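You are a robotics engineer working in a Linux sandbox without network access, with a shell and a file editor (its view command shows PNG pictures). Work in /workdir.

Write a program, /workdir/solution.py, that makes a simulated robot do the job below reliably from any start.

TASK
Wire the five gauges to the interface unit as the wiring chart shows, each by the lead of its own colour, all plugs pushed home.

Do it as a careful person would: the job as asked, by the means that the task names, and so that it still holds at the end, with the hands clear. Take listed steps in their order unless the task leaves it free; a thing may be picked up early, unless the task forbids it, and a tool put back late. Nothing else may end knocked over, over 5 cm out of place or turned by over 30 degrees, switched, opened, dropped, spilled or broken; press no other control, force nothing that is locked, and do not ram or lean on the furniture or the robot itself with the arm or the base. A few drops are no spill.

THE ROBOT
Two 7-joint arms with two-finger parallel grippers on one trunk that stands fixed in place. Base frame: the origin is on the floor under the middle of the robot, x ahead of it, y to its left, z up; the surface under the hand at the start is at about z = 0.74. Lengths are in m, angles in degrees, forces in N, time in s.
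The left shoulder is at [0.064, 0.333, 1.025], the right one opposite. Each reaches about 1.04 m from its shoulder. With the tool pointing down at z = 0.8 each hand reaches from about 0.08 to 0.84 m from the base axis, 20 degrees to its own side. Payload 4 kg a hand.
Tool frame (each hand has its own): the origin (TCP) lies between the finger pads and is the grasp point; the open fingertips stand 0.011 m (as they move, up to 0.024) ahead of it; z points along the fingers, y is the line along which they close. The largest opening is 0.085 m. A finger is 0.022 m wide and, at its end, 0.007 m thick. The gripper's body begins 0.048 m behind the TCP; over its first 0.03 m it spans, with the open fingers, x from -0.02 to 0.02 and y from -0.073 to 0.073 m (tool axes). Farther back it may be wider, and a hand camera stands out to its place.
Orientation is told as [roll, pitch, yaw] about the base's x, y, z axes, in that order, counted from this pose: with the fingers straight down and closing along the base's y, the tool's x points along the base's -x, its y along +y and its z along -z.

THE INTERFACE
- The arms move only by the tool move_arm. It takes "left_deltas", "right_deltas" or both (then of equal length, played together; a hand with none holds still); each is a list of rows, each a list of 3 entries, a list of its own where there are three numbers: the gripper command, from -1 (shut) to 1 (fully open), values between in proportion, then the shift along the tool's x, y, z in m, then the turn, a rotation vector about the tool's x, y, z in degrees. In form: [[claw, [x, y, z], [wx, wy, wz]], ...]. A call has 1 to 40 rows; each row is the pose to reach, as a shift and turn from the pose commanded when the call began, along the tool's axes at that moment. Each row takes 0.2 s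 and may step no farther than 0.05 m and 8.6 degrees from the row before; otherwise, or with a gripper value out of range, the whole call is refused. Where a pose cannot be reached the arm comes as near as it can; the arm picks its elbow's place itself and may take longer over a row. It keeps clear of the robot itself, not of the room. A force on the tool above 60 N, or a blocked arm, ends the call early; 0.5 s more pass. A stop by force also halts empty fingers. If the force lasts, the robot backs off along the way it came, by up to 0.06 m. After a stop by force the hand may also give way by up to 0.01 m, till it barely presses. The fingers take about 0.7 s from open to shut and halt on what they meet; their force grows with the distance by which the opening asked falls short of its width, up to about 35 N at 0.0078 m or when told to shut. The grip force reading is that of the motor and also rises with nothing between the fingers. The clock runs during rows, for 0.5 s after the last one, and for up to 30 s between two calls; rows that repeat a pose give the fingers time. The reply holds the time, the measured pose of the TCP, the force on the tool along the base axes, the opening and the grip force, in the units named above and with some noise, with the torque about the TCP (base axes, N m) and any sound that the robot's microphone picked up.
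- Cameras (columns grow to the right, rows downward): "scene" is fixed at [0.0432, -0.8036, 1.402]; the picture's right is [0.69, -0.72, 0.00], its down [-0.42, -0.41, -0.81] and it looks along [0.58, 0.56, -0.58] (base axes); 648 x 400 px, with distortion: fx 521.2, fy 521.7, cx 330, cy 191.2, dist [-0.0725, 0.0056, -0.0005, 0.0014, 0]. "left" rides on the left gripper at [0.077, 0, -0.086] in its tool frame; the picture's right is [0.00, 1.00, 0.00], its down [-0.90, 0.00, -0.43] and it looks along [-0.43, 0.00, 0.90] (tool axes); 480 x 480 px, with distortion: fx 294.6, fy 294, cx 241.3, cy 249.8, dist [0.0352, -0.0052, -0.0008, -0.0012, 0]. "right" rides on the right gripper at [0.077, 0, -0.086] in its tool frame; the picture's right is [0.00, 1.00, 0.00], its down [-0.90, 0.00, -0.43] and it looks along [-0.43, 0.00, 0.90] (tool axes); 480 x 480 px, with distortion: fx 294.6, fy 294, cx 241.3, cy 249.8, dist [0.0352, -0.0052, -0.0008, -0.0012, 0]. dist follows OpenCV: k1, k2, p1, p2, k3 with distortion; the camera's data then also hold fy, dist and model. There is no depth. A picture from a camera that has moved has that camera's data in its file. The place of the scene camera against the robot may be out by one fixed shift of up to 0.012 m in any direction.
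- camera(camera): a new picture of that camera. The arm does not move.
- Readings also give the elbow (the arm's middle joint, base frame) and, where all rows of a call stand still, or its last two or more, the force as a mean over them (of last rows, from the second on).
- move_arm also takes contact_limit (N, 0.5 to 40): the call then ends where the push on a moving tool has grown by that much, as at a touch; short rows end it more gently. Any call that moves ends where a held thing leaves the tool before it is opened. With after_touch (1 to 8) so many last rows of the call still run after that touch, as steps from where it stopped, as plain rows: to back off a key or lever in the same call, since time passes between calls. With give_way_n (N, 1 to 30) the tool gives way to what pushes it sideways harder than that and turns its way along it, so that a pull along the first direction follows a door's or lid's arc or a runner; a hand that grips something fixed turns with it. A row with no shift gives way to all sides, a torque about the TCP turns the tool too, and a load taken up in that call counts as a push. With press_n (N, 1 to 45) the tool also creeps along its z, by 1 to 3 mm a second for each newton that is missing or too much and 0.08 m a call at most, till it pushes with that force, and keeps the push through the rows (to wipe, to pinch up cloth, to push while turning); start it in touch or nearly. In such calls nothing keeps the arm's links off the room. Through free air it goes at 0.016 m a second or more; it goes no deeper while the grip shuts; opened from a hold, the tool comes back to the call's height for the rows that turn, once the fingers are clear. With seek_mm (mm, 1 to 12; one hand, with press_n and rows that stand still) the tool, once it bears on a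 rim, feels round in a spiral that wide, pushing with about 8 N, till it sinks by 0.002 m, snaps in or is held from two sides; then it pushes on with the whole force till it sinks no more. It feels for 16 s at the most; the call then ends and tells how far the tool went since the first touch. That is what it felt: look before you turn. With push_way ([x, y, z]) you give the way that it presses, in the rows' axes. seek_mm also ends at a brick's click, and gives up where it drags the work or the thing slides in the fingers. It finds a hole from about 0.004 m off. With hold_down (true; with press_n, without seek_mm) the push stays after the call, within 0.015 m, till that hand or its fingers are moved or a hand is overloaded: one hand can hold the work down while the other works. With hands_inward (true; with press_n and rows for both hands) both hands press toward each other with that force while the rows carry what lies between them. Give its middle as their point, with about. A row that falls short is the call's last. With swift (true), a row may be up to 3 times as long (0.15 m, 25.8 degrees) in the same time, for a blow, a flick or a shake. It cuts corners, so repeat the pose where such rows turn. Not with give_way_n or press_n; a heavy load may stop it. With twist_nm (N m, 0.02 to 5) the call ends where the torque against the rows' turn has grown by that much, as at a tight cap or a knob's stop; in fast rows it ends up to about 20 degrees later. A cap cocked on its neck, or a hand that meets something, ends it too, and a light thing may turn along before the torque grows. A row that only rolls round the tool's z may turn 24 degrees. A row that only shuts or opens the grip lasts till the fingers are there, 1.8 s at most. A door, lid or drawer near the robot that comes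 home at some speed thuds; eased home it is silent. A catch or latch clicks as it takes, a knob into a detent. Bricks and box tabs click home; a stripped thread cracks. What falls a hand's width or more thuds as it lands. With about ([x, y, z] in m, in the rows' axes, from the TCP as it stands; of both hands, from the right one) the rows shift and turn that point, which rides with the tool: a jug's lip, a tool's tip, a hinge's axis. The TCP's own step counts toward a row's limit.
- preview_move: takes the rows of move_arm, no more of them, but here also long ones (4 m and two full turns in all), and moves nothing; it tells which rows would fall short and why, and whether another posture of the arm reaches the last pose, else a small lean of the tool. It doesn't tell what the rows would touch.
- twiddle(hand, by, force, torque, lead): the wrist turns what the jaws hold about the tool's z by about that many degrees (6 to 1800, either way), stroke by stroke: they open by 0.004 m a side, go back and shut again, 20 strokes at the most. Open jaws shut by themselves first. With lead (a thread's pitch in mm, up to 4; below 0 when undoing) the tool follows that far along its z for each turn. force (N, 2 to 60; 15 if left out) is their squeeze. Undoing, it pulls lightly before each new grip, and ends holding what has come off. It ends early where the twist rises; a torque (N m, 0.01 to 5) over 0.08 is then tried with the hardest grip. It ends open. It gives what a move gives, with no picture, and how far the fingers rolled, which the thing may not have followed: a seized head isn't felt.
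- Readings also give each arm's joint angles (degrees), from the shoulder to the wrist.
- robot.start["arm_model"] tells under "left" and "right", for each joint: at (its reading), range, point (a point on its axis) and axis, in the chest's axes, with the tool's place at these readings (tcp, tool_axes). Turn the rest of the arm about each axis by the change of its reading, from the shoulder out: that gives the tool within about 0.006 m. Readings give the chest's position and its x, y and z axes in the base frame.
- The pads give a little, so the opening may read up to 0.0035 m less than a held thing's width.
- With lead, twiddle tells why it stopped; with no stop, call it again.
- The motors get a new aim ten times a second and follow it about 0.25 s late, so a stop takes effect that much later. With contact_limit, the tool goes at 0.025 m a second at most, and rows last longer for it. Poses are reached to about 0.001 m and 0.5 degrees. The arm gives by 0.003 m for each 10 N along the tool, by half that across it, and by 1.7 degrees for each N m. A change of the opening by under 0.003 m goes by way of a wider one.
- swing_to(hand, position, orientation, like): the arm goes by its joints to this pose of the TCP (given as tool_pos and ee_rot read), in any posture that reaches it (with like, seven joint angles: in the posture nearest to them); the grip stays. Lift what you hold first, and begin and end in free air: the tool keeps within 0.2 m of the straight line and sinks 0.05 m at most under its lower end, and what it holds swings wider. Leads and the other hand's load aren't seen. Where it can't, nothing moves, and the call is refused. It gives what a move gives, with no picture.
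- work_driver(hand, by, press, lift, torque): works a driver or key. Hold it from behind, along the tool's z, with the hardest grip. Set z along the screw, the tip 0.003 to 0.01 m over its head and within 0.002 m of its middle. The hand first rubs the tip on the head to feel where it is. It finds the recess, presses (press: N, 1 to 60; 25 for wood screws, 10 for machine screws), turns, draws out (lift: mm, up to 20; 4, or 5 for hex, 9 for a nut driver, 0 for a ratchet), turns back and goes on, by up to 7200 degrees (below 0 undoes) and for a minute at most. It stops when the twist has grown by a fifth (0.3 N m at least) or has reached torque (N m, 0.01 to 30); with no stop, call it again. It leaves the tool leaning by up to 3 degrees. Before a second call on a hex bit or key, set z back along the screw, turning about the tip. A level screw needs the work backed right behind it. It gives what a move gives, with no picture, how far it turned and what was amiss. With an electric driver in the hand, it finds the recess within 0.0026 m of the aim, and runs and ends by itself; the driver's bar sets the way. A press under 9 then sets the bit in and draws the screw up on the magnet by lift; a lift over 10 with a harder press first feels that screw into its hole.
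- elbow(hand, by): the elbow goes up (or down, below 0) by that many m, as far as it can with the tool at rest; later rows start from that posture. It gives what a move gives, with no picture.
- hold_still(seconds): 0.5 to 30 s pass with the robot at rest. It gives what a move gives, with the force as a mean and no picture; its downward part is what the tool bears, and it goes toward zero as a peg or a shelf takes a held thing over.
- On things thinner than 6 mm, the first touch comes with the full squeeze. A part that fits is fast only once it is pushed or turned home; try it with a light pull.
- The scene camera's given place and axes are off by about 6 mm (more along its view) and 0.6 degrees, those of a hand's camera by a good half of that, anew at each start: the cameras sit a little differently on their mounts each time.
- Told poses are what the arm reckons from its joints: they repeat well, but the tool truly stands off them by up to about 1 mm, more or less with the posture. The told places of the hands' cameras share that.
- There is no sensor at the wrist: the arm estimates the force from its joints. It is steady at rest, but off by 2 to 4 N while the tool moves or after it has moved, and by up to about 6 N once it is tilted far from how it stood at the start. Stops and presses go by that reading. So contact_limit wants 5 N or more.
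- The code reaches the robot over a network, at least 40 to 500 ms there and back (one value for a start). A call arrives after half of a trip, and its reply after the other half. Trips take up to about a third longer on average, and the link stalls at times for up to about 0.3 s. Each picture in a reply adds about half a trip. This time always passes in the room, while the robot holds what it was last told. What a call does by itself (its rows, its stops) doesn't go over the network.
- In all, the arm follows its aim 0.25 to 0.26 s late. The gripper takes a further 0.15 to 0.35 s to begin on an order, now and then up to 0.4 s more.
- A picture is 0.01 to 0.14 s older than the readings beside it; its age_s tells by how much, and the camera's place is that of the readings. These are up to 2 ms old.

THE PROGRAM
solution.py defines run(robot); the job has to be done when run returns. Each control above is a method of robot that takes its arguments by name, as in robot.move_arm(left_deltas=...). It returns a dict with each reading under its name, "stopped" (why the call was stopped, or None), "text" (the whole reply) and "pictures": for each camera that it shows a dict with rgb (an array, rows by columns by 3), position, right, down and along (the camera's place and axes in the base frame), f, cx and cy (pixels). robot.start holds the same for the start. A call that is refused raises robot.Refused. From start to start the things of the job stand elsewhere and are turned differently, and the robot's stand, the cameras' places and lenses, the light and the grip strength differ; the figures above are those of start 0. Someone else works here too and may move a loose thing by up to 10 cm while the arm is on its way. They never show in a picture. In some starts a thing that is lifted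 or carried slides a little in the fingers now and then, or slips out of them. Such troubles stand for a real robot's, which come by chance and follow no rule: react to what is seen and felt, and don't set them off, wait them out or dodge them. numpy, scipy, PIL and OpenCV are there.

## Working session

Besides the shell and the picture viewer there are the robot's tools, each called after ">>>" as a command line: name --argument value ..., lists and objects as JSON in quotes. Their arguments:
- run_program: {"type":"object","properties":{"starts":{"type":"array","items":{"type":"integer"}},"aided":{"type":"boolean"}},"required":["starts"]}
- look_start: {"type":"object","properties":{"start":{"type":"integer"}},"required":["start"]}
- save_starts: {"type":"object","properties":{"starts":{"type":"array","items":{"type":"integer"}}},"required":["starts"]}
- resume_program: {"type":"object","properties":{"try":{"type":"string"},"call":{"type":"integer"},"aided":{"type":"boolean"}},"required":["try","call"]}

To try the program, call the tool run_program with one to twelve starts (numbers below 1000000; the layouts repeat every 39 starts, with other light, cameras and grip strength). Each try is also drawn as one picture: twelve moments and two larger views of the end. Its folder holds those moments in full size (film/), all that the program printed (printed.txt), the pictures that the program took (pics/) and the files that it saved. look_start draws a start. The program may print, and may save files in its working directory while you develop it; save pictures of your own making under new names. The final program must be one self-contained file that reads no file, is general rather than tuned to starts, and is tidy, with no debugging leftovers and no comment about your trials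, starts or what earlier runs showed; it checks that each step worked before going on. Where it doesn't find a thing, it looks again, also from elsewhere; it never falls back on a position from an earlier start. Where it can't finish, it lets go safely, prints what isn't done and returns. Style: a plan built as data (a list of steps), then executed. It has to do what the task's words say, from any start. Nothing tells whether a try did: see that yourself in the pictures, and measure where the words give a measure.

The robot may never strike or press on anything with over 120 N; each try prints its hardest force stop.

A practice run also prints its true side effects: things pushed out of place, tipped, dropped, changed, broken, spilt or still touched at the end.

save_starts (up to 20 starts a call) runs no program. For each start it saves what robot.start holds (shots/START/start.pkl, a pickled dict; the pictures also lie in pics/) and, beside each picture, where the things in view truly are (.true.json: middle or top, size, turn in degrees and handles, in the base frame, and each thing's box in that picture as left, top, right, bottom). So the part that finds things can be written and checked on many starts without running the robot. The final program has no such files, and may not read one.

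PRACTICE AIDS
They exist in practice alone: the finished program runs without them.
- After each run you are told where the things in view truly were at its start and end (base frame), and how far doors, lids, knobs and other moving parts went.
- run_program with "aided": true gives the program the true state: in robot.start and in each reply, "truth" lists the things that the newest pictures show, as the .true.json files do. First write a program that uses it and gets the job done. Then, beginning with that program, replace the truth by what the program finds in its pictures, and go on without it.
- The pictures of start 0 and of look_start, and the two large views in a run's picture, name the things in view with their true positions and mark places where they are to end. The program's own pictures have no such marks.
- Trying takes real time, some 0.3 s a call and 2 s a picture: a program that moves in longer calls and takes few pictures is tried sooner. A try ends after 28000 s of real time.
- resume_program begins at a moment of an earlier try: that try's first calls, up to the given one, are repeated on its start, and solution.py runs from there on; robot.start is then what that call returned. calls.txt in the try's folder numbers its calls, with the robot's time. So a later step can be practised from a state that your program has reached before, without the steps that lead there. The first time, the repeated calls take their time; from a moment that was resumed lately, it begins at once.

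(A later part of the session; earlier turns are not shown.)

>>> run_program --starts '[0,3,7,8,11,12,17,24,25,30,32,33]'

```text
start 0: the program ran to its end; ended at 47 s after 23 calls; force stops 0; side effects: none; picture: runs/008_start0/film.png
truly, at the start (base frame, m): yellow lead middle [0.468, -0.072, 0.743]; yellow plug middle [0.61, -0.059, 0.747], turned -96.0 degrees; yellow plug middle [0.602, -0.107, 0.747], turned -96.0 degrees; red lead middle [0.485, -0.115, 0.743]; red plug middle [0.615, -0.164, 0.747], turned -121.0 degrees; red plug middle [0.593, -0.209, 0.747], turned -120.0 degrees; white lead middle [0.482, -0.243, 0.743]; white plug middle [0.622, -0.259, 0.747], turned -107.0 degrees; white plug middle [0.607, -0.309, 0.747], turned -107.0 degrees; green lead middle [0.528, -0.339, 0.743]; green plug middle [0.668, -0.358, 0.747], turned -108.0 degrees; green plug middle [0.651, -0.408, 0.747], turned -108.0 degrees; blue lead middle [0.523, -0.541, 0.743]; blue plug middle [0.658, -0.503, 0.747], turned -85.0 degrees; blue plug middle [0.663, -0.555, 0.747], turned -85.0 degrees
truly, at the end (base frame, m): yellow lead middle [0.468, -0.072, 0.743]; yellow plug middle [0.61, -0.059, 0.747], turned -96.0 degrees; yellow plug middle [0.602, -0.107, 0.747], turned -96.0 degrees; red lead middle [0.485, -0.115, 0.743]; red plug middle [0.615, -0.164, 0.747], turned -121.0 degrees; red plug middle [0.593, -0.209, 0.747], turned -120.0 degrees; white lead middle [0.482, -0.243, 0.743]; white plug middle [0.622, -0.259, 0.747], turned -107.0 degrees; white plug middle [0.607, -0.309, 0.747], turned -107.0 degrees; green lead middle [0.528, -0.339, 0.743]; green plug middle [0.668, -0.358, 0.747], turned -108.0 degrees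; green plug middle [0.651, -0.408, 0.747], turned -108.0 degrees; blue lead middle [0.523, -0.541, 0.743]; blue plug middle [0.658, -0.503, 0.747], turned -85.0 degrees; blue plug middle [0.663, -0.555, 0.747], turned -85.0 degrees; gauge frame middle [0.756, -0.172, 0.819], turned -90.0 degrees
   pose diff [-0.2466  0.1456  0.1851] [-0.0622  0.0185  0.0096] aim [-0.1489  0.1769  0.2341]
[True, True] Panel(name='gauge frame', pitch=0.055, ring_outer=0.0121, dark_rings=False, width=0.28, height=0.158, middle=array([ 0.7112, -0.1702,  0.7614]), yaw=np.float64(0.8184554616886145)) Panel(name='interface unit', pitch=0.041, ring_outer=0.011, dark_rings=True, width=0.212, height=0.072, middle=array([ 0.7037, -0.4455,  0.7708]), yaw=np.float64(1.0609116902642277))
   pose diff [0.1126 0.021  0.274 ] [-0.0386  0.0531 -0.0245] aim [0.1609 0.3514 0.0363]
5 0.04 [ 0.      0.0013  0.0013 -0.0182  0.0027  0.0069] [ 0.7151 -0.1691  0.773 ] 0.13 [ 0.7159 -0.4452  0.7734] 0.27
   pose diff [-0.0842 -0.0243  0.5952] [0.0036 0.0714 0.0542] aim [-0.4011  0.0581  0.4356]
7 0.16 [-0.0075  0.0004 -0.0005 -0.0164  0.0027  0.0155] [ 0.7127 -0.1763  0.7741] -0.38 [ 0.711  -0.4519  0.7737] -0.63
   pose diff [-0.5098  0.457   0.6417] [-0.036  -0.0086 -0.037 ] aim [ 0.2223 -0.2913 -0.2646]
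5 0.16 [-0.0065  0.0019 -0.0015 -0.0155  0.0013  0.0175] [ 0.7132 -0.1756  0.7754] -0.56 [ 0.7107 -0.4515  0.7749] -0.84
   pose diff [-0.2605  0.6396  0.4386] [ 0.0314 -0.0117  0.0395] aim [-0.2247 -0.308   0.1194]
6 0.13 [-0.0064  0.0011 -0.0014 -0.0178  0.0023  0.0145] [ 0.7131 -0.1754  0.7752] -0.37 [ 0.7117 -0.4511  0.7751] -0.45
   pose diff [-0.3855  0.0843  0.5198] [-0.0212  0.0822  0.0819] aim [-0.0522 -0.087   0.1535]
5 0.16 [-0.0068  0.001  -0.0015 -0.0182  0.0025  0.014 ] [ 0.7131 -0.1757  0.7752] -0.32 [ 0.7118 -0.4515  0.7753] -0.31
   pose diff [-0.3102  0.5517  0.2471] [ 0.0223 -0.0176 -0.0672] aim [ 0.2168 -0.8363  0.1566]
5 0.19 [-0.0068  0.0015 -0.0018 -0.0177  0.0024  0.0143] [ 0.7131 -0.1757  0.7757] -0.34 [ 0.7118 -0.4515  0.7757] -0.35
   pose diff [-0.5726  0.2108  0.6615] [-0.0472  0.0553 -0.0283] aim [-0.0262  0.1365  0.2792]
   pose diff [0.1033 0.1966 0.0169] [-0.0487 -0.0329 -0.0138] aim [-0.1742  0.0128 -0.2215]
   pose diff [ 0.0413 -0.3475  0.2518] [ 0.0671  0.0924 -0.0415] aim [-0.4644  0.2062 -0.6084]

start 3: the program ran to its end; ended at 48 s after 23 calls; force stops 0; side effects: none; picture: runs/008_start3/film.png
truly, at the start (base frame, m): yellow lead middle [0.365, -0.122, 0.742]; yellow plug middle [0.505, -0.139, 0.747], turned -107.0 degrees; yellow plug middle [0.491, -0.176, 0.747], turned -97.0 degrees; red lead middle [0.436, -0.176, 0.746]; red plug middle [0.578, -0.166, 0.747], turned -96.0 degrees; red plug middle [0.569, -0.219, 0.747], turned -98.0 degrees; white lead middle [0.456, -0.212, 0.743]; white plug middle [0.586, -0.267, 0.747], turned -123.0 degrees; white plug middle [0.557, -0.311, 0.747], turned -124.0 degrees; green lead middle [0.447, -0.416, 0.743]; green plug middle [0.587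, -0.398, 0.747], turned -93.0 degrees; green plug middle [0.584, -0.45, 0.747], turned -93.0 degrees; blue lead middle [0.51, -0.649, 0.743]; blue plug middle [0.624, -0.566, 0.747], turned -65.0 degrees; blue plug middle [0.646, -0.613, 0.747], turned -65.0 degrees; white lamp module middle [0.629, 0.085, 0.75], turned 90.0 degrees
truly, at the end (base frame, m): yellow lead middle [0.365, -0.122, 0.742]; yellow plug middle [0.505, -0.139, 0.747], turned -107.0 degrees; yellow plug middle [0.491, -0.176, 0.747], turned -97.0 degrees; red lead middle [0.436, -0.176, 0.746]; red plug middle [0.578, -0.166, 0.747], turned -96.0 degrees; red plug middle [0.569, -0.219, 0.747], turned -98.0 degrees; white lead middle [0.456, -0.212, 0.743]; white plug middle [0.586, -0.267, 0.747], turned -123.0 degrees; white plug middle [0.557, -0.311, 0.747], turned -124.0 degrees; green lead middle [0.447, -0.416, 0.743]; green plug middle [0.587, -0.398, 0.747], turned -93.0 degrees; green plug middle [0.584, -0.45, 0.747], turned -93.0 degrees; blue lead middle [0.51, -0.649, 0.743]; blue plug middle [0.624, -0.566, 0.747], turned -65.0 degrees; blue plug middle [0.646, -0.613, 0.747], turned -65.0 degrees; gauge frame middle [0.697, -0.165, 0.819], turned -89.0 degrees
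   pose diff [ 0.4786  0.1895 -0.6197] [-0.0339 -0.0274  0.0173] aim [-0.228  -0.1433 -0.133 ]
[True, True] Panel(name='gauge frame', pitch=0.055, ring_outer=0.0121, dark_rings=False, width=0.28, height=0.158, middle=array([ 0.6516, -0.1664,  0.7764]), yaw=np.float64(0.7742201649280338)) Panel(name='interface unit', pitch=0.041, ring_outer=0.011, dark_rings=True, width=0.212, height=0.072, middle=array([ 0.6505, -0.4297,  0.7772]), yaw=np.float64(1.035353186544906))
   pose diff [-0.2061 -0.5842 -0.1827] [ 0.0207  0.1193 -0.0484] aim [-0.4407  0.4081 -0.6095]
6 0.02 [ 0.0001 -0.0013  0.0025 -0.0045 -0.0004  0.0058] [ 0.6545 -0.1656  0.7764] 0.5 [ 0.6535 -0.4289  0.7762] -0.15
   pose diff [ 0.4854 -0.3082 -0.8449] [-0.0782  0.0539  0.0272] aim [-0.1411  0.5508  0.2848]
7 0.03 [-0.0001 -0.0006  0.0035 -0.0021 -0.0004  0.0064] [ 0.6552 -0.1657  0.7757] 0.46 [ 0.6538 -0.4289  0.7756] -0.21
   pose diff [ 0.4749 -0.2957 -0.5338] [-0.0639  0.0651 -0.0006] aim [-0.2377 -0.4099 -0.109 ]
5 0.04 [-0.0011 -0.0016  0.0043 -0.0016  0.0005  0.0056] [ 0.6549 -0.1664  0.7743] 0.52 [ 0.6538 -0.4296  0.7743] -0.1
   pose diff [ 0.2414  0.085  -0.6636] [-0.0994  0.0032 -0.0141] aim [ 0.1044 -0.6249 -0.2193]
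7 0.05 [-0.0011 -0.0019  0.0043 -0.0023  0.0009  0.0047] [ 0.6548 -0.1664  0.7743] 0.58 [ 0.654  -0.4294  0.7745] -0.05
   pose diff [ 0.3578  0.2668 -0.814 ] [-0.0115 -0.0325  0.0508] aim [-0.1275 -0.5263  0.4337]
6 0.07 [-0.0012 -0.0017  0.0042 -0.002   0.0011  0.0048] [ 0.6548 -0.1664  0.7744] 0.58 [ 0.654  -0.4293  0.7744] -0.03
   pose diff [ 0.1344  0.0823 -0.6434] [-0.064   0.0822 -0.0547] aim [ 0.0919 -0.2395  0.3988]
6 0.06 [-0.0012 -0.0017  0.0042 -0.0018  0.0013  0.005 ] [ 0.6548 -0.1664  0.7742] 0.58 [ 0.654  -0.4293  0.7744] -0.02
   pose diff [ 0.8196 -0.2871 -0.5175] [-0.0542  0.2829 -0.0454] aim [0.0714 0.0834 0.1221]
   pose diff [ 0.0751  0.0123 -0.5519] [-0.04   -0.0154  0.0006] aim [-0.1924  0.0099  0.1285]
   pose diff [ 0.9861  0.1949 -0.1488] [-0.0373  0.0897 -0.0117] aim [-0.676   0.1066 -0.0647]

start 7: the program ran to its end; ended at 41 s after 23 calls; force stops 0; side effects: none; picture: runs/008_start7/film.png
truly, at the start (base frame, m): yellow lead middle [0.392, -0.144, 0.743]; yellow plug middle [0.532, -0.125, 0.747], turned -93.0 degrees; yellow plug middle [0.53, -0.177, 0.747], turned -93.0 degrees; red lead middle [0.341, -0.221, 0.743]; red plug middle [0.481, -0.238, 0.747], turned -108.0 degrees; red plug middle [0.465, -0.288, 0.747], turned -108.0 degrees; white lead middle [0.393, -0.397, 0.744]; white plug middle [0.524, -0.341, 0.747], turned -75.0 degrees; white plug middle [0.531, -0.392, 0.747], turned -81.0 degrees; green lead middle [0.366, -0.469, 0.744]; green plug middle [0.498, -0.445, 0.747], turned -89.0 degrees; green plug middle [0.51, -0.488, 0.747], turned -90.0 degrees; blue lead middle [0.424, -0.636, 0.743]; blue plug middle [0.555, -0.584, 0.747], turned -79.0 degrees; blue plug middle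 [0.565, -0.635, 0.747], turned -79.0 degrees; interface unit middle [0.646, -0.489, 0.776], turned -91.0 degrees
truly, at the end (base frame, m): yellow lead middle [0.392, -0.144, 0.743]; yellow plug middle [0.532, -0.125, 0.747], turned -93.0 degrees; yellow plug middle [0.53, -0.177, 0.747], turned -93.0 degrees; red lead middle [0.341, -0.221, 0.743]; red plug middle [0.481, -0.238, 0.747], turned -108.0 degrees; red plug middle [0.465, -0.288, 0.747], turned -108.0 degrees; white lead middle [0.393, -0.397, 0.744]; white plug middle [0.524, -0.341, 0.747], turned -75.0 degrees; white plug middle [0.531, -0.392, 0.747], turned -81.0 degrees; green lead middle [0.366, -0.469, 0.744]; green plug middle [0.498, -0.445, 0.747], turned -89.0 degrees; green plug middle [0.51, -0.488, 0.747], turned -90.0 degrees; blue lead middle [0.424, -0.636, 0.743]; blue plug middle [0.555, -0.584, 0.747], turned -79.0 degrees; blue plug middle [0.565, -0.635, 0.747], turned -79.0 degrees; gauge frame middle [0.656, -0.222, 0.819], turned -90.0 degrees
   pose diff [-0.0031  0.4082  0.5596] [-0.0191 -0.0045  0.0394] aim [ 0.4278  0.1093 -0.1644]
[True, True] Panel(name='gauge frame', pitch=0.055, ring_outer=0.0121, dark_rings=False, width=0.28, height=0.158, middle=array([ 0.617 , -0.225 ,  0.7691]), yaw=np.float64(0.0)) Panel(name='interface unit', pitch=0.041, ring_outer=0.011, dark_rings=True, width=0.212, height=0.072, middle=array([ 0.6044, -0.492 ,  0.7708]), yaw=np.float64(-1.0609116902642277))
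   pose diff [0.2617 0.1475 0.5231] [-0.058  -0.015  -0.0382] aim [-0.3337 -0.2334 -0.3778]
6 0.03 [-0.      0.0003 -0.0014 -0.0012  0.0023 -0.0012] [ 0.6141 -0.2246  0.7712] 0.03 [ 0.6045 -0.491   0.7713] -1.3
   pose diff [ 0.1679 -0.0253  0.61  ] [-0.0253  0.0213  0.0628] aim [ 0.0179  0.579  -0.2465]
8 0.06 [-0.0004 -0.0009 -0.0026 -0.0028  0.0026  0.0006] [ 0.6127 -0.2248  0.7717] -0.08 [ 0.6023 -0.4906  0.7719] -1.4
   pose diff [-0.4802  0.2691  0.454 ] [-0.0374  0.0377  0.0103] aim [-0.5647  0.1392 -0.7572]
5 0.1 [ 0.0021  0.0015 -0.0043 -0.0037 -0.0009  0.0042] [ 0.6137 -0.2232  0.7747] -0.37 [ 0.6019 -0.4893  0.7747] -1.82
   pose diff [-0.4616  0.447   0.4135] [-0.0323  0.0677  0.0588] aim [-0.177  -0.3649 -0.4258]
7 0.12 [ 0.002   0.0011 -0.0043 -0.0056  0.0007  0.001 ] [ 0.6137 -0.223   0.7746] -0.11 [ 0.6033 -0.4897  0.7746] -1.51
   pose diff [ 0.2951 -0.0844  0.4593] [-0.0259  0.0446  0.066 ] aim [-0.4573  0.2007 -0.2543]
5 0.12 [ 0.0018  0.001  -0.0043 -0.0057  0.001   0.0008] [ 0.6137 -0.2231  0.7746] -0.09 [ 0.6034 -0.4897  0.7746] -1.47
   pose diff [-0.0888  0.5488  0.1929] [-0.0395  0.0712 -0.0305] aim [-0.0296 -0.505  -0.1389]
6 0.16 [ 0.0017  0.0019 -0.0046 -0.0051  0.0013  0.0019] [ 0.6138 -0.2231  0.7754] -0.17 [ 0.6032 -0.4895  0.7754] -1.51
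   pose diff [-0.1517  0.675   0.45  ] [0.0066 0.0883 0.0174] aim [-0.4202 -0.3668 -0.414 ]
   pose diff [0.3854 0.25   0.1845] [-0.0062  0.0589 -0.0564] aim [ 0.151   0.6946 -0.4497]
   pose diff [0.2409 0.4598 0.3335] [-0.026   0.0256 -0.0404] aim [ 0.0545  0.4054 -0.5469]

start 8: the program ran to its end; ended at 47 s after 23 calls; force stops 0; side effects: none; picture: runs/008_start8/film.png
truly, at the start (base frame, m): yellow lead middle [0.319, -0.021, 0.742]; yellow plug middle [0.45, -0.074, 0.747], turned -122.0 degrees; yellow plug middle [0.422, -0.117, 0.747], turned -122.0 degrees; red lead middle [0.42, -0.237, 0.744]; red plug middle [0.529, -0.151, 0.747], turned -60.0 degrees; red plug middle [0.556, -0.196, 0.747], turned -63.0 degrees; white lead middle [0.402, -0.307, 0.743]; white plug middle [0.54, -0.276, 0.747], turned -83.0 degrees; white plug middle [0.541, -0.327, 0.747], turned -88.0 degrees; green lead middle [0.398, -0.41, 0.743]; green plug middle [0.532, -0.367, 0.747], turned -82.0 degrees; green plug middle [0.538, -0.417, 0.747], turned -87.0 degrees; blue lead middle [0.375, -0.462, 0.744]; blue plug middle [0.513, -0.471, 0.747], turned -98.0 degrees; blue plug middle [0.505, -0.523, 0.747], turned -106.0 degrees; white lamp module middle [0.579, 0.085, 0.75], turned 90.0 degrees
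truly, at the end (base frame, m): yellow lead middle [0.319, -0.021, 0.742]; yellow plug middle [0.45, -0.074, 0.747], turned -122.0 degrees; yellow plug middle [0.422, -0.117, 0.747], turned -122.0 degrees; red lead middle [0.42, -0.237, 0.744]; red plug middle [0.529, -0.151, 0.747], turned -60.0 degrees; red plug middle [0.556, -0.196, 0.747], turned -63.0 degrees; white lead middle [0.402, -0.307, 0.743]; white plug middle [0.54, -0.276, 0.747], turned -83.0 degrees; white plug middle [0.541, -0.327, 0.747], turned -88.0 degrees; green lead middle [0.398, -0.41, 0.743]; green plug middle [0.532, -0.367, 0.747], turned -82.0 degrees; green plug middle [0.538, -0.417, 0.747], turned -87.0 degrees; blue lead middle [0.375, -0.462, 0.744]; blue plug middle [0.513, -0.471, 0.747], turned -98.0 degrees; blue plug middle [0.505, -0.523, 0.747], turned -106.0 degrees; gauge frame middle [0.648, -0.177, 0.819], turned -91.0 degrees
   pose diff [-0.0927  0.0559 -0.6152] [-0.0726 -0.1816 -0.0677] aim [-0.0474 -0.4286  0.3401]
[True, True] Panel(name='gauge frame', pitch=0.055, ring_outer=0.0121, dark_rings=False, width=0.28, height=0.158, middle=array([ 0.6121, -0.1776,  0.7716]), yaw=np.float64(-0.7884242624401613)) Panel(name='interface unit', pitch=0.041, ring_outer=0.011, dark_rings=True, width=0.212, height=0.072, middle=array([ 0.606 , -0.4461,  0.7744]), yaw=np.float64(3.141129835636143))
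   pose diff [ 0.0585 -0.284  -0.0053] [-0.0461 -0.0431 -0.0192] aim [ 0.1573 -0.9602  0.5462]
5 0.03 [ 0.      0.0005 -0.0002  0.0003  0.0046 -0.0016] [ 0.6093 -0.1774  0.7736] -1.16 [ 0.6067 -0.4449  0.7743] 3.35
   pose diff [-0.0903 -0.3999 -0.1706] [-0.0066 -0.0562 -0.0532] aim [-0.3192  0.2309  0.5313]
5 0.05 [ 0.0034 -0.0027 -0.0019 -0.0023  0.0057 -0.0016] [ 0.6066 -0.1737  0.7729] -1.14 [ 0.6044 -0.4411  0.7731] 3.38
   pose diff [ 0.1212 -0.7404 -0.3363] [-0.1748 -0.0389  0.0318] aim [ 0.4454  0.33   -0.8423]
5 0.06 [ 0.0039 -0.0017 -0.0014 -0.0012  0.0039 -0.0014] [ 0.6073 -0.174   0.7733] -1.21 [ 0.6049 -0.4412  0.7735] 3.33
   pose diff [ 0.3722 -0.5413 -0.3177] [-0.1896 -0.0833 -0.0144] aim [-0.3413 -0.0684  0.0662]
6 0.11 [ 0.0041 -0.0012 -0.0014 -0.      0.0031 -0.0009] [ 0.6074 -0.174   0.7734] -1.25 [ 0.6054 -0.4418  0.7729] 3.24
   pose diff [ 0.0564  0.2849 -1.1424] [-0.0601 -0.0974  0.0376] aim [-0.1723 -0.4038  0.4191]
6 0.21 [ 0.0029 -0.002  -0.0019 -0.0035  0.0041 -0.0042] [ 0.6074 -0.1752  0.7734] -0.91 [ 0.6057 -0.4429  0.7737] 3.32
   pose diff [-0.2612 -0.2568 -0.3987] [-0.0597 -0.0439 -0.0736] aim [ 0.4255 -0.0109 -0.2382]
6 0.2 [ 0.003  -0.0013 -0.0022 -0.0031  0.0033 -0.0035] [ 0.6076 -0.1752  0.774 ] -0.96 [ 0.6056 -0.4431  0.7744] 3.35
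   pose diff [ 0.3328 -0.2001 -0.8716] [-0.1462 -0.0217 -0.0289] aim [-0.5552 -0.4145  0.211 ]
   pose diff [-0.0859  0.0007  0.2443] [-0.0575 -0.0616 -0.0359] aim [-0.211  -0.0299 -0.0644]
   pose diff [-0.2484  0.057  -0.0977] [-0.0061  0.0307  0.0167] aim [ 0.0788  0.1634 -0.1612]

start 11: the program ran to its end; ended at 49 s after 23 calls; force stops 0; side effects: none; picture: runs/008_start11/film.png
truly, at the start (base frame, m): yellow lead middle [0.41, -0.14, 0.743]; yellow plug middle [0.546, -0.103, 0.747], turned -85.0 degrees; yellow plug middle [0.55, -0.155, 0.747], turned -85.0 degrees; red lead middle [0.343, -0.31, 0.744]; red plug middle [0.483, -0.295, 0.747], turned -94.0 degrees; red plug middle [0.479, -0.346, 0.747], turned -94.0 degrees; white lead middle [0.415, -0.342, 0.743]; white plug middle [0.553, -0.315, 0.747], turned -90.0 degrees; white plug middle [0.553, -0.367, 0.747], turned -90.0 degrees; green lead middle [0.427, -0.474, 0.743]; green plug middle [0.557, -0.419, 0.747], turned -77.0 degrees; green plug middle [0.568, -0.469, 0.747], turned -77.0 degrees; blue lead middle [0.4, -0.596, 0.743]; blue plug middle [0.534, -0.552, 0.747], turned -82.0 degrees; blue plug middle [0.54, -0.603, 0.747], turned -82.0 degrees; white lamp module middle [0.579, 0.035, 0.75], turned 90.0 degrees
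truly, at the end (base frame, m): yellow lead middle [0.41, -0.14, 0.743]; yellow plug middle [0.546, -0.103, 0.747], turned -85.0 degrees; yellow plug middle [0.55, -0.155, 0.747], turned -85.0 degrees; red lead middle [0.343, -0.31, 0.744]; red plug middle [0.483, -0.295, 0.747], turned -94.0 degrees; red plug middle [0.479, -0.346, 0.747], turned -94.0 degrees; white lead middle [0.415, -0.342, 0.743]; white plug middle [0.553, -0.315, 0.747], turned -90.0 degrees; white plug middle [0.553, -0.367, 0.747], turned -90.0 degrees; green lead middle [0.427, -0.474, 0.743]; green plug middle [0.557, -0.419, 0.747], turned -77.0 degrees; green plug middle [0.568, -0.469, 0.747], turned -77.0 degrees; blue lead middle [0.4, -0.596, 0.743]; blue plug middle [0.534, -0.552, 0.747], turned -82.0 degrees; blue plug middle [0.54, -0.603, 0.747], turned -82.0 degrees; gauge frame middle [0.646, -0.23, 0.819], turned -90.0 degrees
   pose diff [ 0.1784 -0.3291 -0.6667] [-0.0113 -0.0739  0.1083] aim [ 0.2179 -0.0952  0.0168]
[True, True] Panel(name='gauge frame', pitch=0.055, ring_outer=0.0121, dark_rings=False, width=0.28, height=0.158, middle=array([ 0.6051, -0.2327,  0.7716]), yaw=np.float64(0.0)) Panel(name='interface unit', pitch=0.041, ring_outer=0.011, dark_rings=True, width=0.212, height=0.072, middle=array([ 0.6078, -0.5   ,  0.7772]), yaw=np.float64(0.0))
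   pose diff [ 0.1825 -0.4146  0.0415] [-0.0083  0.0874  0.0098] aim [ 0.004   0.2163 -0.1591]
6 0.06 [-0.     -0.0007  0.001  -0.0059  0.0115  0.0024] [ 0.6042 -0.2289  0.7736] 0.05 [ 0.6151 -0.497   0.7731] 0.08
   pose diff [ 0.414  -0.3515 -0.4531] [-0.0914  0.0369  0.1333] aim [ 0.4363 -0.1591  0.3595]
7 0.05 [-0.0022 -0.0016  0.0004 -0.0058  0.0106  0.0036] [ 0.6032 -0.2313  0.7733] -0.01 [ 0.6135 -0.4993  0.773 ] -0.05
   pose diff [-0.4449 -0.0533 -0.4284] [-0.0731 -0.0054  0.0651] aim [ 0.2778 -0.0552 -0.0619]
5 0.06 [-0.0022 -0.0014  0.0005 -0.0054  0.0101  0.0038] [ 0.6033 -0.2314  0.7732] -0.03 [ 0.6134 -0.4994  0.7729] -0.07
   pose diff [-0.0127  0.1884 -0.6395] [-0.0368 -0.014   0.1191] aim [-0.5681 -0.5039 -0.1787]
6 0.07 [-0.0022 -0.0016  0.0004 -0.0061  0.0109  0.0025] [ 0.6033 -0.2314  0.7731] 0.07 [ 0.614  -0.4995  0.7729] 0.04
   pose diff [ 0.3165 -0.1343 -0.0901] [-0.0319  0.0632  0.1671] aim [-0.1701 -0.032  -0.5017]
5 0.08 [-0.0022 -0.0016  0.0005 -0.006   0.0109  0.0026] [ 0.6034 -0.2314  0.7732] 0.07 [ 0.614  -0.4995  0.7729] 0.03
   pose diff [ 0.4141 -0.3428 -0.6518] [-0.0938 -0.0365  0.0952] aim [-0.5977 -0.021   0.437 ]
5 0.07 [-0.0022 -0.0014  0.0004 -0.0059  0.0109  0.0026] [ 0.6034 -0.2314  0.7733] 0.07 [ 0.614  -0.4994  0.7731] -0.01
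   pose diff [-0.1365 -0.1564 -0.4325] [-0.1099 -0.0088  0.1529] aim [ 0.4916  0.4976 -0.1723]
   pose diff [ 0.091  -0.2031 -0.2227] [ 0.0154 -0.0696  0.0406] aim [-0.1866  0.5833  0.0966]
   pose diff [ 0.29   -0.4892 -0.2254] [ 0.0877 -0.0434  0.0288] aim [-0.4769  0.584  -0.29  ]

start 12: the program ran to its end; ended at 37 s after 23 calls; force stops 0; side effects: none; picture: runs/008_start12/film.png
truly, at the start (base frame, m): yellow lead middle [0.495, -0.055, 0.743]; yellow plug middle [0.631, -0.09, 0.747], turned -115.0 degrees; yellow plug middle [0.609, -0.138, 0.747], turned -115.0 degrees; red lead middle [0.459, -0.265, 0.743]; red plug middle [0.586, -0.203, 0.747], turned -75.0 degrees; red plug middle [0.6, -0.253, 0.747], turned -75.0 degrees; white lead middle [0.429, -0.38, 0.742]; white plug middle [0.568, -0.397, 0.747], turned -108.0 degrees; white plug middle [0.553, -0.447, 0.747], turned -108.0 degrees; green lead middle [0.497, -0.469, 0.744]; green plug middle [0.631, -0.438, 0.747], turned -82.0 degrees; green plug middle [0.638, -0.49, 0.747], turned -82.0 degrees; blue lead middle [0.519, -0.602, 0.743]; blue plug middle [0.653, -0.562, 0.747], turned -84.0 degrees; blue plug middle [0.659, -0.613, 0.747], turned -84.0 degrees; white lamp module middle [0.679, 0.035, 0.75], turned 90.0 degrees
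truly, at the end (base frame, m): yellow lead middle [0.495, -0.055, 0.743]; yellow plug middle [0.631, -0.09, 0.747], turned -115.0 degrees; yellow plug middle [0.609, -0.138, 0.747], turned -115.0 degrees; red lead middle [0.459, -0.265, 0.743]; red plug middle [0.586, -0.203, 0.747], turned -75.0 degrees; red plug middle [0.6, -0.253, 0.747], turned -75.0 degrees; white lead middle [0.429, -0.38, 0.742]; white plug middle [0.568, -0.397, 0.747], turned -108.0 degrees; white plug middle [0.553, -0.447, 0.747], turned -108.0 degrees; green lead middle [0.497, -0.469, 0.744]; green plug middle [0.631, -0.438, 0.747], turned -82.0 degrees; green plug middle [0.638, -0.49, 0.747], turned -82.0 degrees; blue lead middle [0.519, -0.602, 0.743]; blue plug middle [0.653, -0.562, 0.747], turned -84.0 degrees; blue plug middle [0.659, -0.613, 0.747], turned -84.0 degrees; gauge frame middle [0.744, -0.215, 0.819], turned -90.0 degrees
   pose diff [-0.0387 -0.731   0.0045] [-0.0016 -0.0276 -0.0002] aim [-0.1549  0.5085  0.2362]
[True, True] Panel(name='gauge frame', pitch=0.055, ring_outer=0.0121, dark_rings=False, width=0.28, height=0.158, middle=array([ 0.6988, -0.2182,  0.7764]), yaw=np.float64(-0.7742201649280338)) Panel(name='interface unit', pitch=0.041, ring_outer=0.011, dark_rings=True, width=0.212, height=0.072, middle=array([ 0.7023, -0.496 ,  0.774 ]), yaw=np.float64(1.0479766460064437))
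   pose diff [ 0.104  -0.3396  0.087 ] [-0.0381  0.0156 -0.0308] aim [-0.2436  0.3456 -0.3581]
6 0.09 [-0.0001 -0.0026  0.0003  0.0025 -0.     -0.0013] [ 0.6975 -0.2193  0.773 ] -0.48 [ 0.6997 -0.4959  0.7712] 1.38
   pose diff [ 0.1602 -0.387   0.073 ] [ 0.0033 -0.0436 -0.0303] aim [0.0434 0.6907 0.5242]
6 0.1 [ 0.0007  0.0011  0.0053  0.0077  0.0002 -0.0037] [ 0.7024 -0.2185  0.7713] -0.37 [ 0.7044 -0.4949  0.7704] 1.45
   pose diff [-0.202  -0.0296  0.4536] [-0.1143 -0.0492  0.0228] aim [ 0.0913 -0.4093 -0.0738]
5 0.11 [ 0.0031  0.003   0.0028  0.0042 -0.0006 -0.0033] [ 0.7029 -0.2163  0.775 ] -0.31 [ 0.7048 -0.4932  0.7741] 1.3
   pose diff [-0.2875  0.2583  0.042 ] [-0.2271 -0.0023 -0.0003] aim [-0.1767 -0.3807 -0.2678]
6 0.1 [ 0.0031  0.0031  0.0028  0.0044 -0.0012 -0.0024] [ 0.7029 -0.2164  0.775 ] -0.4 [ 0.7044 -0.4933  0.7742] 1.24
   pose diff [ 0.3049 -0.5867  0.0154] [-0.0881 -0.0668 -0.0898] aim [0.3031 0.081  0.6051]
5 0.09 [ 0.0033  0.0031  0.0027  0.0042 -0.0018 -0.0025] [ 0.7029 -0.2163  0.775 ] -0.4 [ 0.7041 -0.4934  0.7744] 1.14
   pose diff [-0.0691 -0.2097 -0.077 ] [-0.1039  0.02   -0.0428] aim [ 0.3022 -0.1706  0.5383]
5 0.09 [ 0.0035  0.003   0.0028  0.004  -0.0023 -0.0027] [ 0.7029 -0.2163  0.775 ] -0.4 [ 0.7041 -0.4935  0.7744] 1.11
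   pose diff [-0.2839 -0.5956  0.1593] [-0.1238 -0.0371 -0.0565] aim [0.0144 0.0731 0.239 ]
   pose diff [-0.1458 -0.1625 -0.3786] [-0.0919 -0.0333  0.0316] aim [ 0.7081 -0.2432  0.3518]
   pose diff [-0.0624 -0.3908  0.0061] [ 0.0204  0.0255 -0.0293] aim [0.3223 0.6265 0.3522]

start 17: the program ran to its end; ended at 43 s after 23 calls; force stops 0; side effects: none; picture: runs/008_start17/film.png
truly, at the start (base frame, m): yellow lead middle [0.502, -0.097, 0.743]; yellow plug middle [0.636, -0.14, 0.747], turned -118.0 degrees; yellow plug middle [0.612, -0.185, 0.747], turned -118.0 degrees; red lead middle [0.426, -0.337, 0.742]; red plug middle [0.563, -0.302, 0.747], turned -86.0 degrees; red plug middle [0.566, -0.353, 0.747], turned -86.0 degrees; white lead middle [0.42, -0.446, 0.742]; white plug middle [0.562, -0.399, 0.747], turned -76.0 degrees; white plug middle [0.55, -0.456, 0.747], turned -80.0 degrees; green lead middle [0.465, -0.537, 0.743]; green plug middle [0.596, -0.499, 0.747], turned -78.0 degrees; green plug middle [0.609, -0.55, 0.747], turned -89.0 degrees; blue lead middle [0.507, -0.622, 0.743]; blue plug middle [0.644, -0.593, 0.747], turned -88.0 degrees; blue plug middle [0.646, -0.645, 0.747], turned -88.0 degrees; white lamp module middle [0.679, -0.015, 0.75], turned 90.0 degrees
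truly, at the end (base frame, m): yellow lead middle [0.502, -0.097, 0.743]; yellow plug middle [0.636, -0.14, 0.747], turned -118.0 degrees; yellow plug middle [0.612, -0.185, 0.747], turned -118.0 degrees; red lead middle [0.426, -0.337, 0.742]; red plug middle [0.563, -0.302, 0.747], turned -86.0 degrees; red plug middle [0.566, -0.353, 0.747], turned -86.0 degrees; white lead middle [0.42, -0.446, 0.742]; white plug middle [0.562, -0.399, 0.747], turned -76.0 degrees; white plug middle [0.55, -0.456, 0.747], turned -80.0 degrees; green lead middle [0.465, -0.537, 0.743]; green plug middle [0.596, -0.499, 0.747], turned -78.0 degrees; green plug middle [0.609, -0.55, 0.747], turned -89.0 degrees; blue lead middle [0.507, -0.622, 0.743]; blue plug middle [0.644, -0.593, 0.747], turned -88.0 degrees; blue plug middle [0.646, -0.645, 0.747], turned -88.0 degrees; gauge frame middle [0.756, -0.272, 0.819], turned -90.0 degrees
   pose diff [-0.2174  0.1593  0.0348] [-0.0862  0.029  -0.0142] aim [ 0.018  -0.1905  0.3948]
[True, True] Panel(name='gauge frame', pitch=0.055, ring_outer=0.0121, dark_rings=False, width=0.28, height=0.158, middle=array([ 0.7118, -0.27  ,  0.7716]), yaw=np.float64(0.7884242624401321)) Panel(name='interface unit', pitch=0.041, ring_outer=0.011, dark_rings=True, width=0.212, height=0.072, middle=array([ 0.7044, -0.5506,  0.7715]), yaw=np.float64(4.236394799058839))
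   pose diff [-0.3105  0.0709  0.1434] [-0.0689  0.081   0.0108] aim [ 0.2279 -0.211  -0.7649]
5 0.03 [ 0.      0.0005 -0.0003 -0.0031 -0.0052  0.004 ] [ 0.7136 -0.2726  0.7731] -0.07 [ 0.7042 -0.5531  0.7727] 3.19
   pose diff [-0.8575  0.357   0.3682] [-0.0298  0.0443  0.0291] aim [0.0418 0.3498 0.0148]
6 0.04 [ 0.0015  0.0008  0.0009 -0.0014 -0.0052  0.0041] [ 0.7142 -0.2712  0.7722] -0.05 [ 0.704  -0.5511  0.7724] 3.28
   pose diff [-0.1693  0.3552 -0.0352] [ 0.0241  0.0856 -0.0053] aim [-0.2117 -0.3019 -0.1631]
5 0.08 [ 0.0006 -0.001  -0.0001 -0.0021 -0.0017  0.0031] [ 0.7127 -0.2704  0.7714] 0.05 [ 0.7035 -0.5506  0.7712] 3.37
   pose diff [0.0553 0.2027 0.0534] [-0.0152  0.0368  0.015 ] aim [-0.3191  0.0786 -0.1281]
7 0.06 [ 0.0006 -0.001  -0.0001 -0.002  -0.0018  0.003 ] [ 0.7127 -0.2704  0.7714] 0.05 [ 0.7035 -0.5506  0.7712] 3.42
   pose diff [-0.7755  0.19   -0.0263] [-0.0657  0.0961 -0.0211] aim [0.2631 0.1115 0.4778]
5 0.12 [ 0.0012 -0.0008 -0.0004 -0.0016 -0.0029  0.0038] [ 0.7126 -0.2701  0.7714] -0.03 [ 0.703  -0.5506  0.7712] 3.38
   pose diff [0.0012 0.2172 0.3545] [-0.0738  0.0044 -0.0531] aim [-0.1301  0.0743  0.0928]
6 0.15 [ 0.001  -0.0011 -0.0003 -0.0016 -0.0021  0.004 ] [ 0.7126 -0.2701  0.771 ] -0.03 [ 0.7031 -0.5504  0.7709] 3.37
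   pose diff [-0.3984  0.2235  0.0637] [0.0136 0.0594 0.0386] aim [-0.3773  0.1986 -0.0008]
   pose diff [0.1455 0.4247 0.1378] [0.0001 0.0591 0.0179] aim [-0.4065 -0.3203 -0.0966]
   pose diff [-0.0221 -0.0943  0.1823] [ 0.0018  0.0154 -0.0652] aim [ 0.0764  0.1627 -0.4833]

start 24: the program ran to its end; ended at 51 s after 23 calls; force stops 0; side effects: none; picture: runs/008_start24/film.png
truly, at the start (base frame, m): yellow lead middle [0.514, -0.023, 0.743]; yellow plug middle [0.654, -0.017, 0.747], turned -98.0 degrees; yellow plug middle [0.647, -0.069, 0.747], turned -98.0 degrees; red lead middle [0.518, -0.207, 0.743]; red plug middle [0.658, -0.19, 0.747], turned -94.0 degrees; red plug middle [0.655, -0.242, 0.747], turned -94.0 degrees; white lead middle [0.449, -0.314, 0.743]; white plug middle [0.586, -0.28, 0.747], turned -87.0 degrees; white plug middle [0.589, -0.332, 0.747], turned -87.0 degrees; green lead middle [0.504, -0.467, 0.744]; green plug middle [0.613, -0.377, 0.747], turned -61.0 degrees; green plug middle [0.638, -0.422, 0.747], turned -63.0 degrees; blue lead middle [0.497, -0.47, 0.744]; blue plug middle [0.639, -0.513, 0.747], turned -118.0 degrees; blue plug middle [0.601, -0.551, 0.747], turned -111.0 degrees
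truly, at the end (base frame, m): yellow lead middle [0.514, -0.023, 0.743]; yellow plug middle [0.654, -0.017, 0.747], turned -98.0 degrees; yellow plug middle [0.647, -0.069, 0.747], turned -98.0 degrees; red lead middle [0.518, -0.207, 0.743]; red plug middle [0.658, -0.19, 0.747], turned -94.0 degrees; red plug middle [0.655, -0.242, 0.747], turned -94.0 degrees; white lead middle [0.449, -0.314, 0.743]; white plug middle [0.586, -0.28, 0.747], turned -87.0 degrees; white plug middle [0.589, -0.332, 0.747], turned -87.0 degrees; green lead middle [0.504, -0.467, 0.744]; green plug middle [0.613, -0.377, 0.747], turned -61.0 degrees; green plug middle [0.638, -0.422, 0.747], turned -63.0 degrees; blue lead middle [0.497, -0.47, 0.744]; blue plug middle [0.639, -0.513, 0.747], turned -118.0 degrees; blue plug middle [0.601, -0.551, 0.747], turned -111.0 degrees; gauge frame middle [0.756, -0.172, 0.819], turned -90.0 degrees
   pose diff [ 0.1677 -0.1287  0.3831] [ 0.1049 -0.0864 -0.0204] aim [-0.1208 -0.      0.1356]
[True, True] Panel(name='gauge frame', pitch=0.055, ring_outer=0.0121, dark_rings=False, width=0.28, height=0.158, middle=array([ 0.704 , -0.1745,  0.774 ]), yaw=np.float64(0.0)) Panel(name='interface unit', pitch=0.041, ring_outer=0.011, dark_rings=True, width=0.212, height=0.072, middle=array([ 0.704 , -0.4505,  0.774 ]), yaw=np.float64(0.0))
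   pose diff [ 0.3285  0.6856 -0.5665] [ 0.0838 -0.1518 -0.0197] aim [-0.0245 -0.1909  0.1967]
5 0.03 [ 0.     -0.0016  0.004  -0.0157  0.0043 -0.0001] [ 0.7113 -0.1718  0.7764] -0.11 [ 0.7113 -0.4481  0.776 ] -0.11
   pose diff [-0.204  -0.0478  0.2387] [ 0.0027 -0.063   0.1002] aim [ 0.2326 -0.1702  0.2897]
7 0.03 [ 0.0001  0.0009  0.0067 -0.0114  0.0039  0.0004] [ 0.7141 -0.1718  0.7754] -0.14 [ 0.7136 -0.4481  0.7752] -0.2
   pose diff [0.4317 0.0004 0.0684] [ 0.0433  0.0544 -0.0455] aim [-0.3014  0.0016 -0.3435]
5 0.03 [-0.0008  0.0001  0.0074 -0.0104  0.0045  0.0001] [ 0.7138 -0.1725  0.7741] -0.14 [ 0.7134 -0.4487  0.7739] -0.13
   pose diff [0.3968 0.1535 0.1653] [ 0.1023 -0.0469  0.0813] aim [-0.5086  0.0892 -0.0897]
7 0.03 [-0.0008  0.0001  0.0075 -0.0105  0.0045 -0.0001] [ 0.7138 -0.1725  0.7741] -0.13 [ 0.7134 -0.4486  0.7739] -0.12
   pose diff [-0.1241  0.0086  0.1   ] [0.0086 0.0179 0.0596] aim [ 0.0859 -0.121   0.1618]
5 0.04 [-0.0009  0.      0.0076 -0.0106  0.0048 -0.0002] [ 0.7138 -0.1725  0.7741] -0.11 [ 0.7135 -0.4486  0.7738] -0.1
   pose diff [0.0867 0.2675 0.4748] [0.0028 0.068  0.0298] aim [ 0.011  -0.1501 -0.7848]
5 0.05 [-0.0009  0.0003  0.0075 -0.0105  0.0048 -0.0001] [ 0.7138 -0.1725  0.7743] -0.11 [ 0.7135 -0.4486  0.7741] -0.1
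   pose diff [-0.1176 -0.4209  0.2204] [ 0.0104  0.0165 -0.0269] aim [-0.5532  0.0261  0.1101]
   pose diff [ 0.6619  0.1545 -0.046 ] [0.1049 0.0107 0.0562] aim [-0.4077 -0.1456  0.1931]
   pose diff [ 0.5777 -0.2349  0.382 ] [ 0.0621  0.0256 -0.0173] aim [-0.5048  0.1442 -0.6767]

start 25: the program ran to its end; ended at 45 s after 23 calls; force stops 0; side effects: none; picture: runs/008_start25/film.png
truly, at the start (base frame, m): yellow lead middle [0.491, -0.259, 0.744]; yellow plug middle [0.61, -0.182, 0.747], turned -65.0 degrees; yellow plug middle [0.628, -0.229, 0.747], turned -63.0 degrees; red lead middle [0.482, -0.301, 0.743]; red plug middle [0.626, -0.28, 0.747], turned -85.0 degrees; red plug middle [0.616, -0.327, 0.747], turned -92.0 degrees; white lead middle [0.479, -0.347, 0.744]; white plug middle [0.611, -0.394, 0.747], turned -117.0 degrees; white plug middle [0.586, -0.44, 0.747], turned -120.0 degrees; green lead middle [0.528, -0.49, 0.743]; green plug middle [0.667, -0.45, 0.747], turned -95.0 degrees; green plug middle [0.662, -0.502, 0.747], turned -95.0 degrees; blue lead middle [0.519, -0.631, 0.743]; blue plug middle [0.639, -0.558, 0.747], turned -70.0 degrees; blue plug middle [0.657, -0.607, 0.747], turned -70.0 degrees; white lamp module middle [0.679, -0.015, 0.75], turned 90.0 degrees
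truly, at the end (base frame, m): yellow lead middle [0.491, -0.259, 0.744]; yellow plug middle [0.61, -0.182, 0.747], turned -65.0 degrees; yellow plug middle [0.628, -0.229, 0.747], turned -63.0 degrees; red lead middle [0.482, -0.301, 0.743]; red plug middle [0.626, -0.28, 0.747], turned -85.0 degrees; red plug middle [0.616, -0.327, 0.747], turned -92.0 degrees; white lead middle [0.479, -0.347, 0.744]; white plug middle [0.611, -0.394, 0.747], turned -117.0 degrees; white plug middle [0.586, -0.44, 0.747], turned -120.0 degrees; green lead middle [0.528, -0.49, 0.743]; green plug middle [0.667, -0.45, 0.747], turned -95.0 degrees; green plug middle [0.662, -0.502, 0.747], turned -95.0 degrees; blue lead middle [0.519, -0.631, 0.743]; blue plug middle [0.639, -0.558, 0.747], turned -70.0 degrees; blue plug middle [0.657, -0.607, 0.747], turned -70.0 degrees; gauge frame middle [0.752, -0.273, 0.819], turned -89.0 degrees
   pose diff [-0.0771 -0.1731 -0.2226] [-0.0794 -0.03   -0.0205] aim [-0.2756  0.0314 -0.0392]
[True, True] Panel(name='gauge frame', pitch=0.055, ring_outer=0.0121, dark_rings=False, width=0.28, height=0.158, middle=array([ 0.7127, -0.2712,  0.7788]), yaw=np.float64(0.767308315089695)) Panel(name='interface unit', pitch=0.041, ring_outer=0.011, dark_rings=True, width=0.212, height=0.072, middle=array([ 0.7166, -0.5464,  0.7772]), yaw=np.float64(0.0))
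   pose diff [ 0.2137 -0.64   -0.0933] [-0.0271  0.0763 -0.0049] aim [-0.187   0.4384 -0.5032]
6 0.03 [ 0.     -0.0012 -0.0002  0.0073  0.0047 -0.0041] [ 0.7101 -0.2689  0.7744] 1.3 [ 0.7148 -0.5436  0.7741] 0.07
   pose diff [-0.2951 -0.0159 -0.3672] [-0.0344 -0.0018 -0.0487] aim [ 0.0557 -0.0411  0.5131]
7 0.08 [-0.0006  0.0014  0.0003  0.0087  0.0045 -0.0053] [ 0.7123 -0.2697  0.7752] 1.36 [ 0.7175 -0.545   0.7746] 0.13
   pose diff [ 0.2465 -0.5091 -0.2022] [-0.0337 -0.0237  0.0212] aim [ 0.5431  0.0437 -0.3177]
5 0.1 [-0.0017 -0.0001  0.0015  0.0086  0.0054 -0.0075] [ 0.7117 -0.2706  0.7736] 1.57 [ 0.7177 -0.5456  0.7733] 0.41
   pose diff [ 0.27   -0.3907 -0.302 ] [-0.0587 -0.0235  0.0368] aim [-0.1312 -0.0543 -0.7336]
7 0.12 [-0.002   0.0002  0.0014  0.0092  0.0048 -0.003 ] [ 0.7118 -0.2708  0.7737] 1.29 [ 0.7164 -0.5456  0.7731] 0.1
   pose diff [-0.2083  0.0235 -0.4199] [-0.0483  0.0252 -0.0163] aim [ 0.3592 -0.0513  0.6448]
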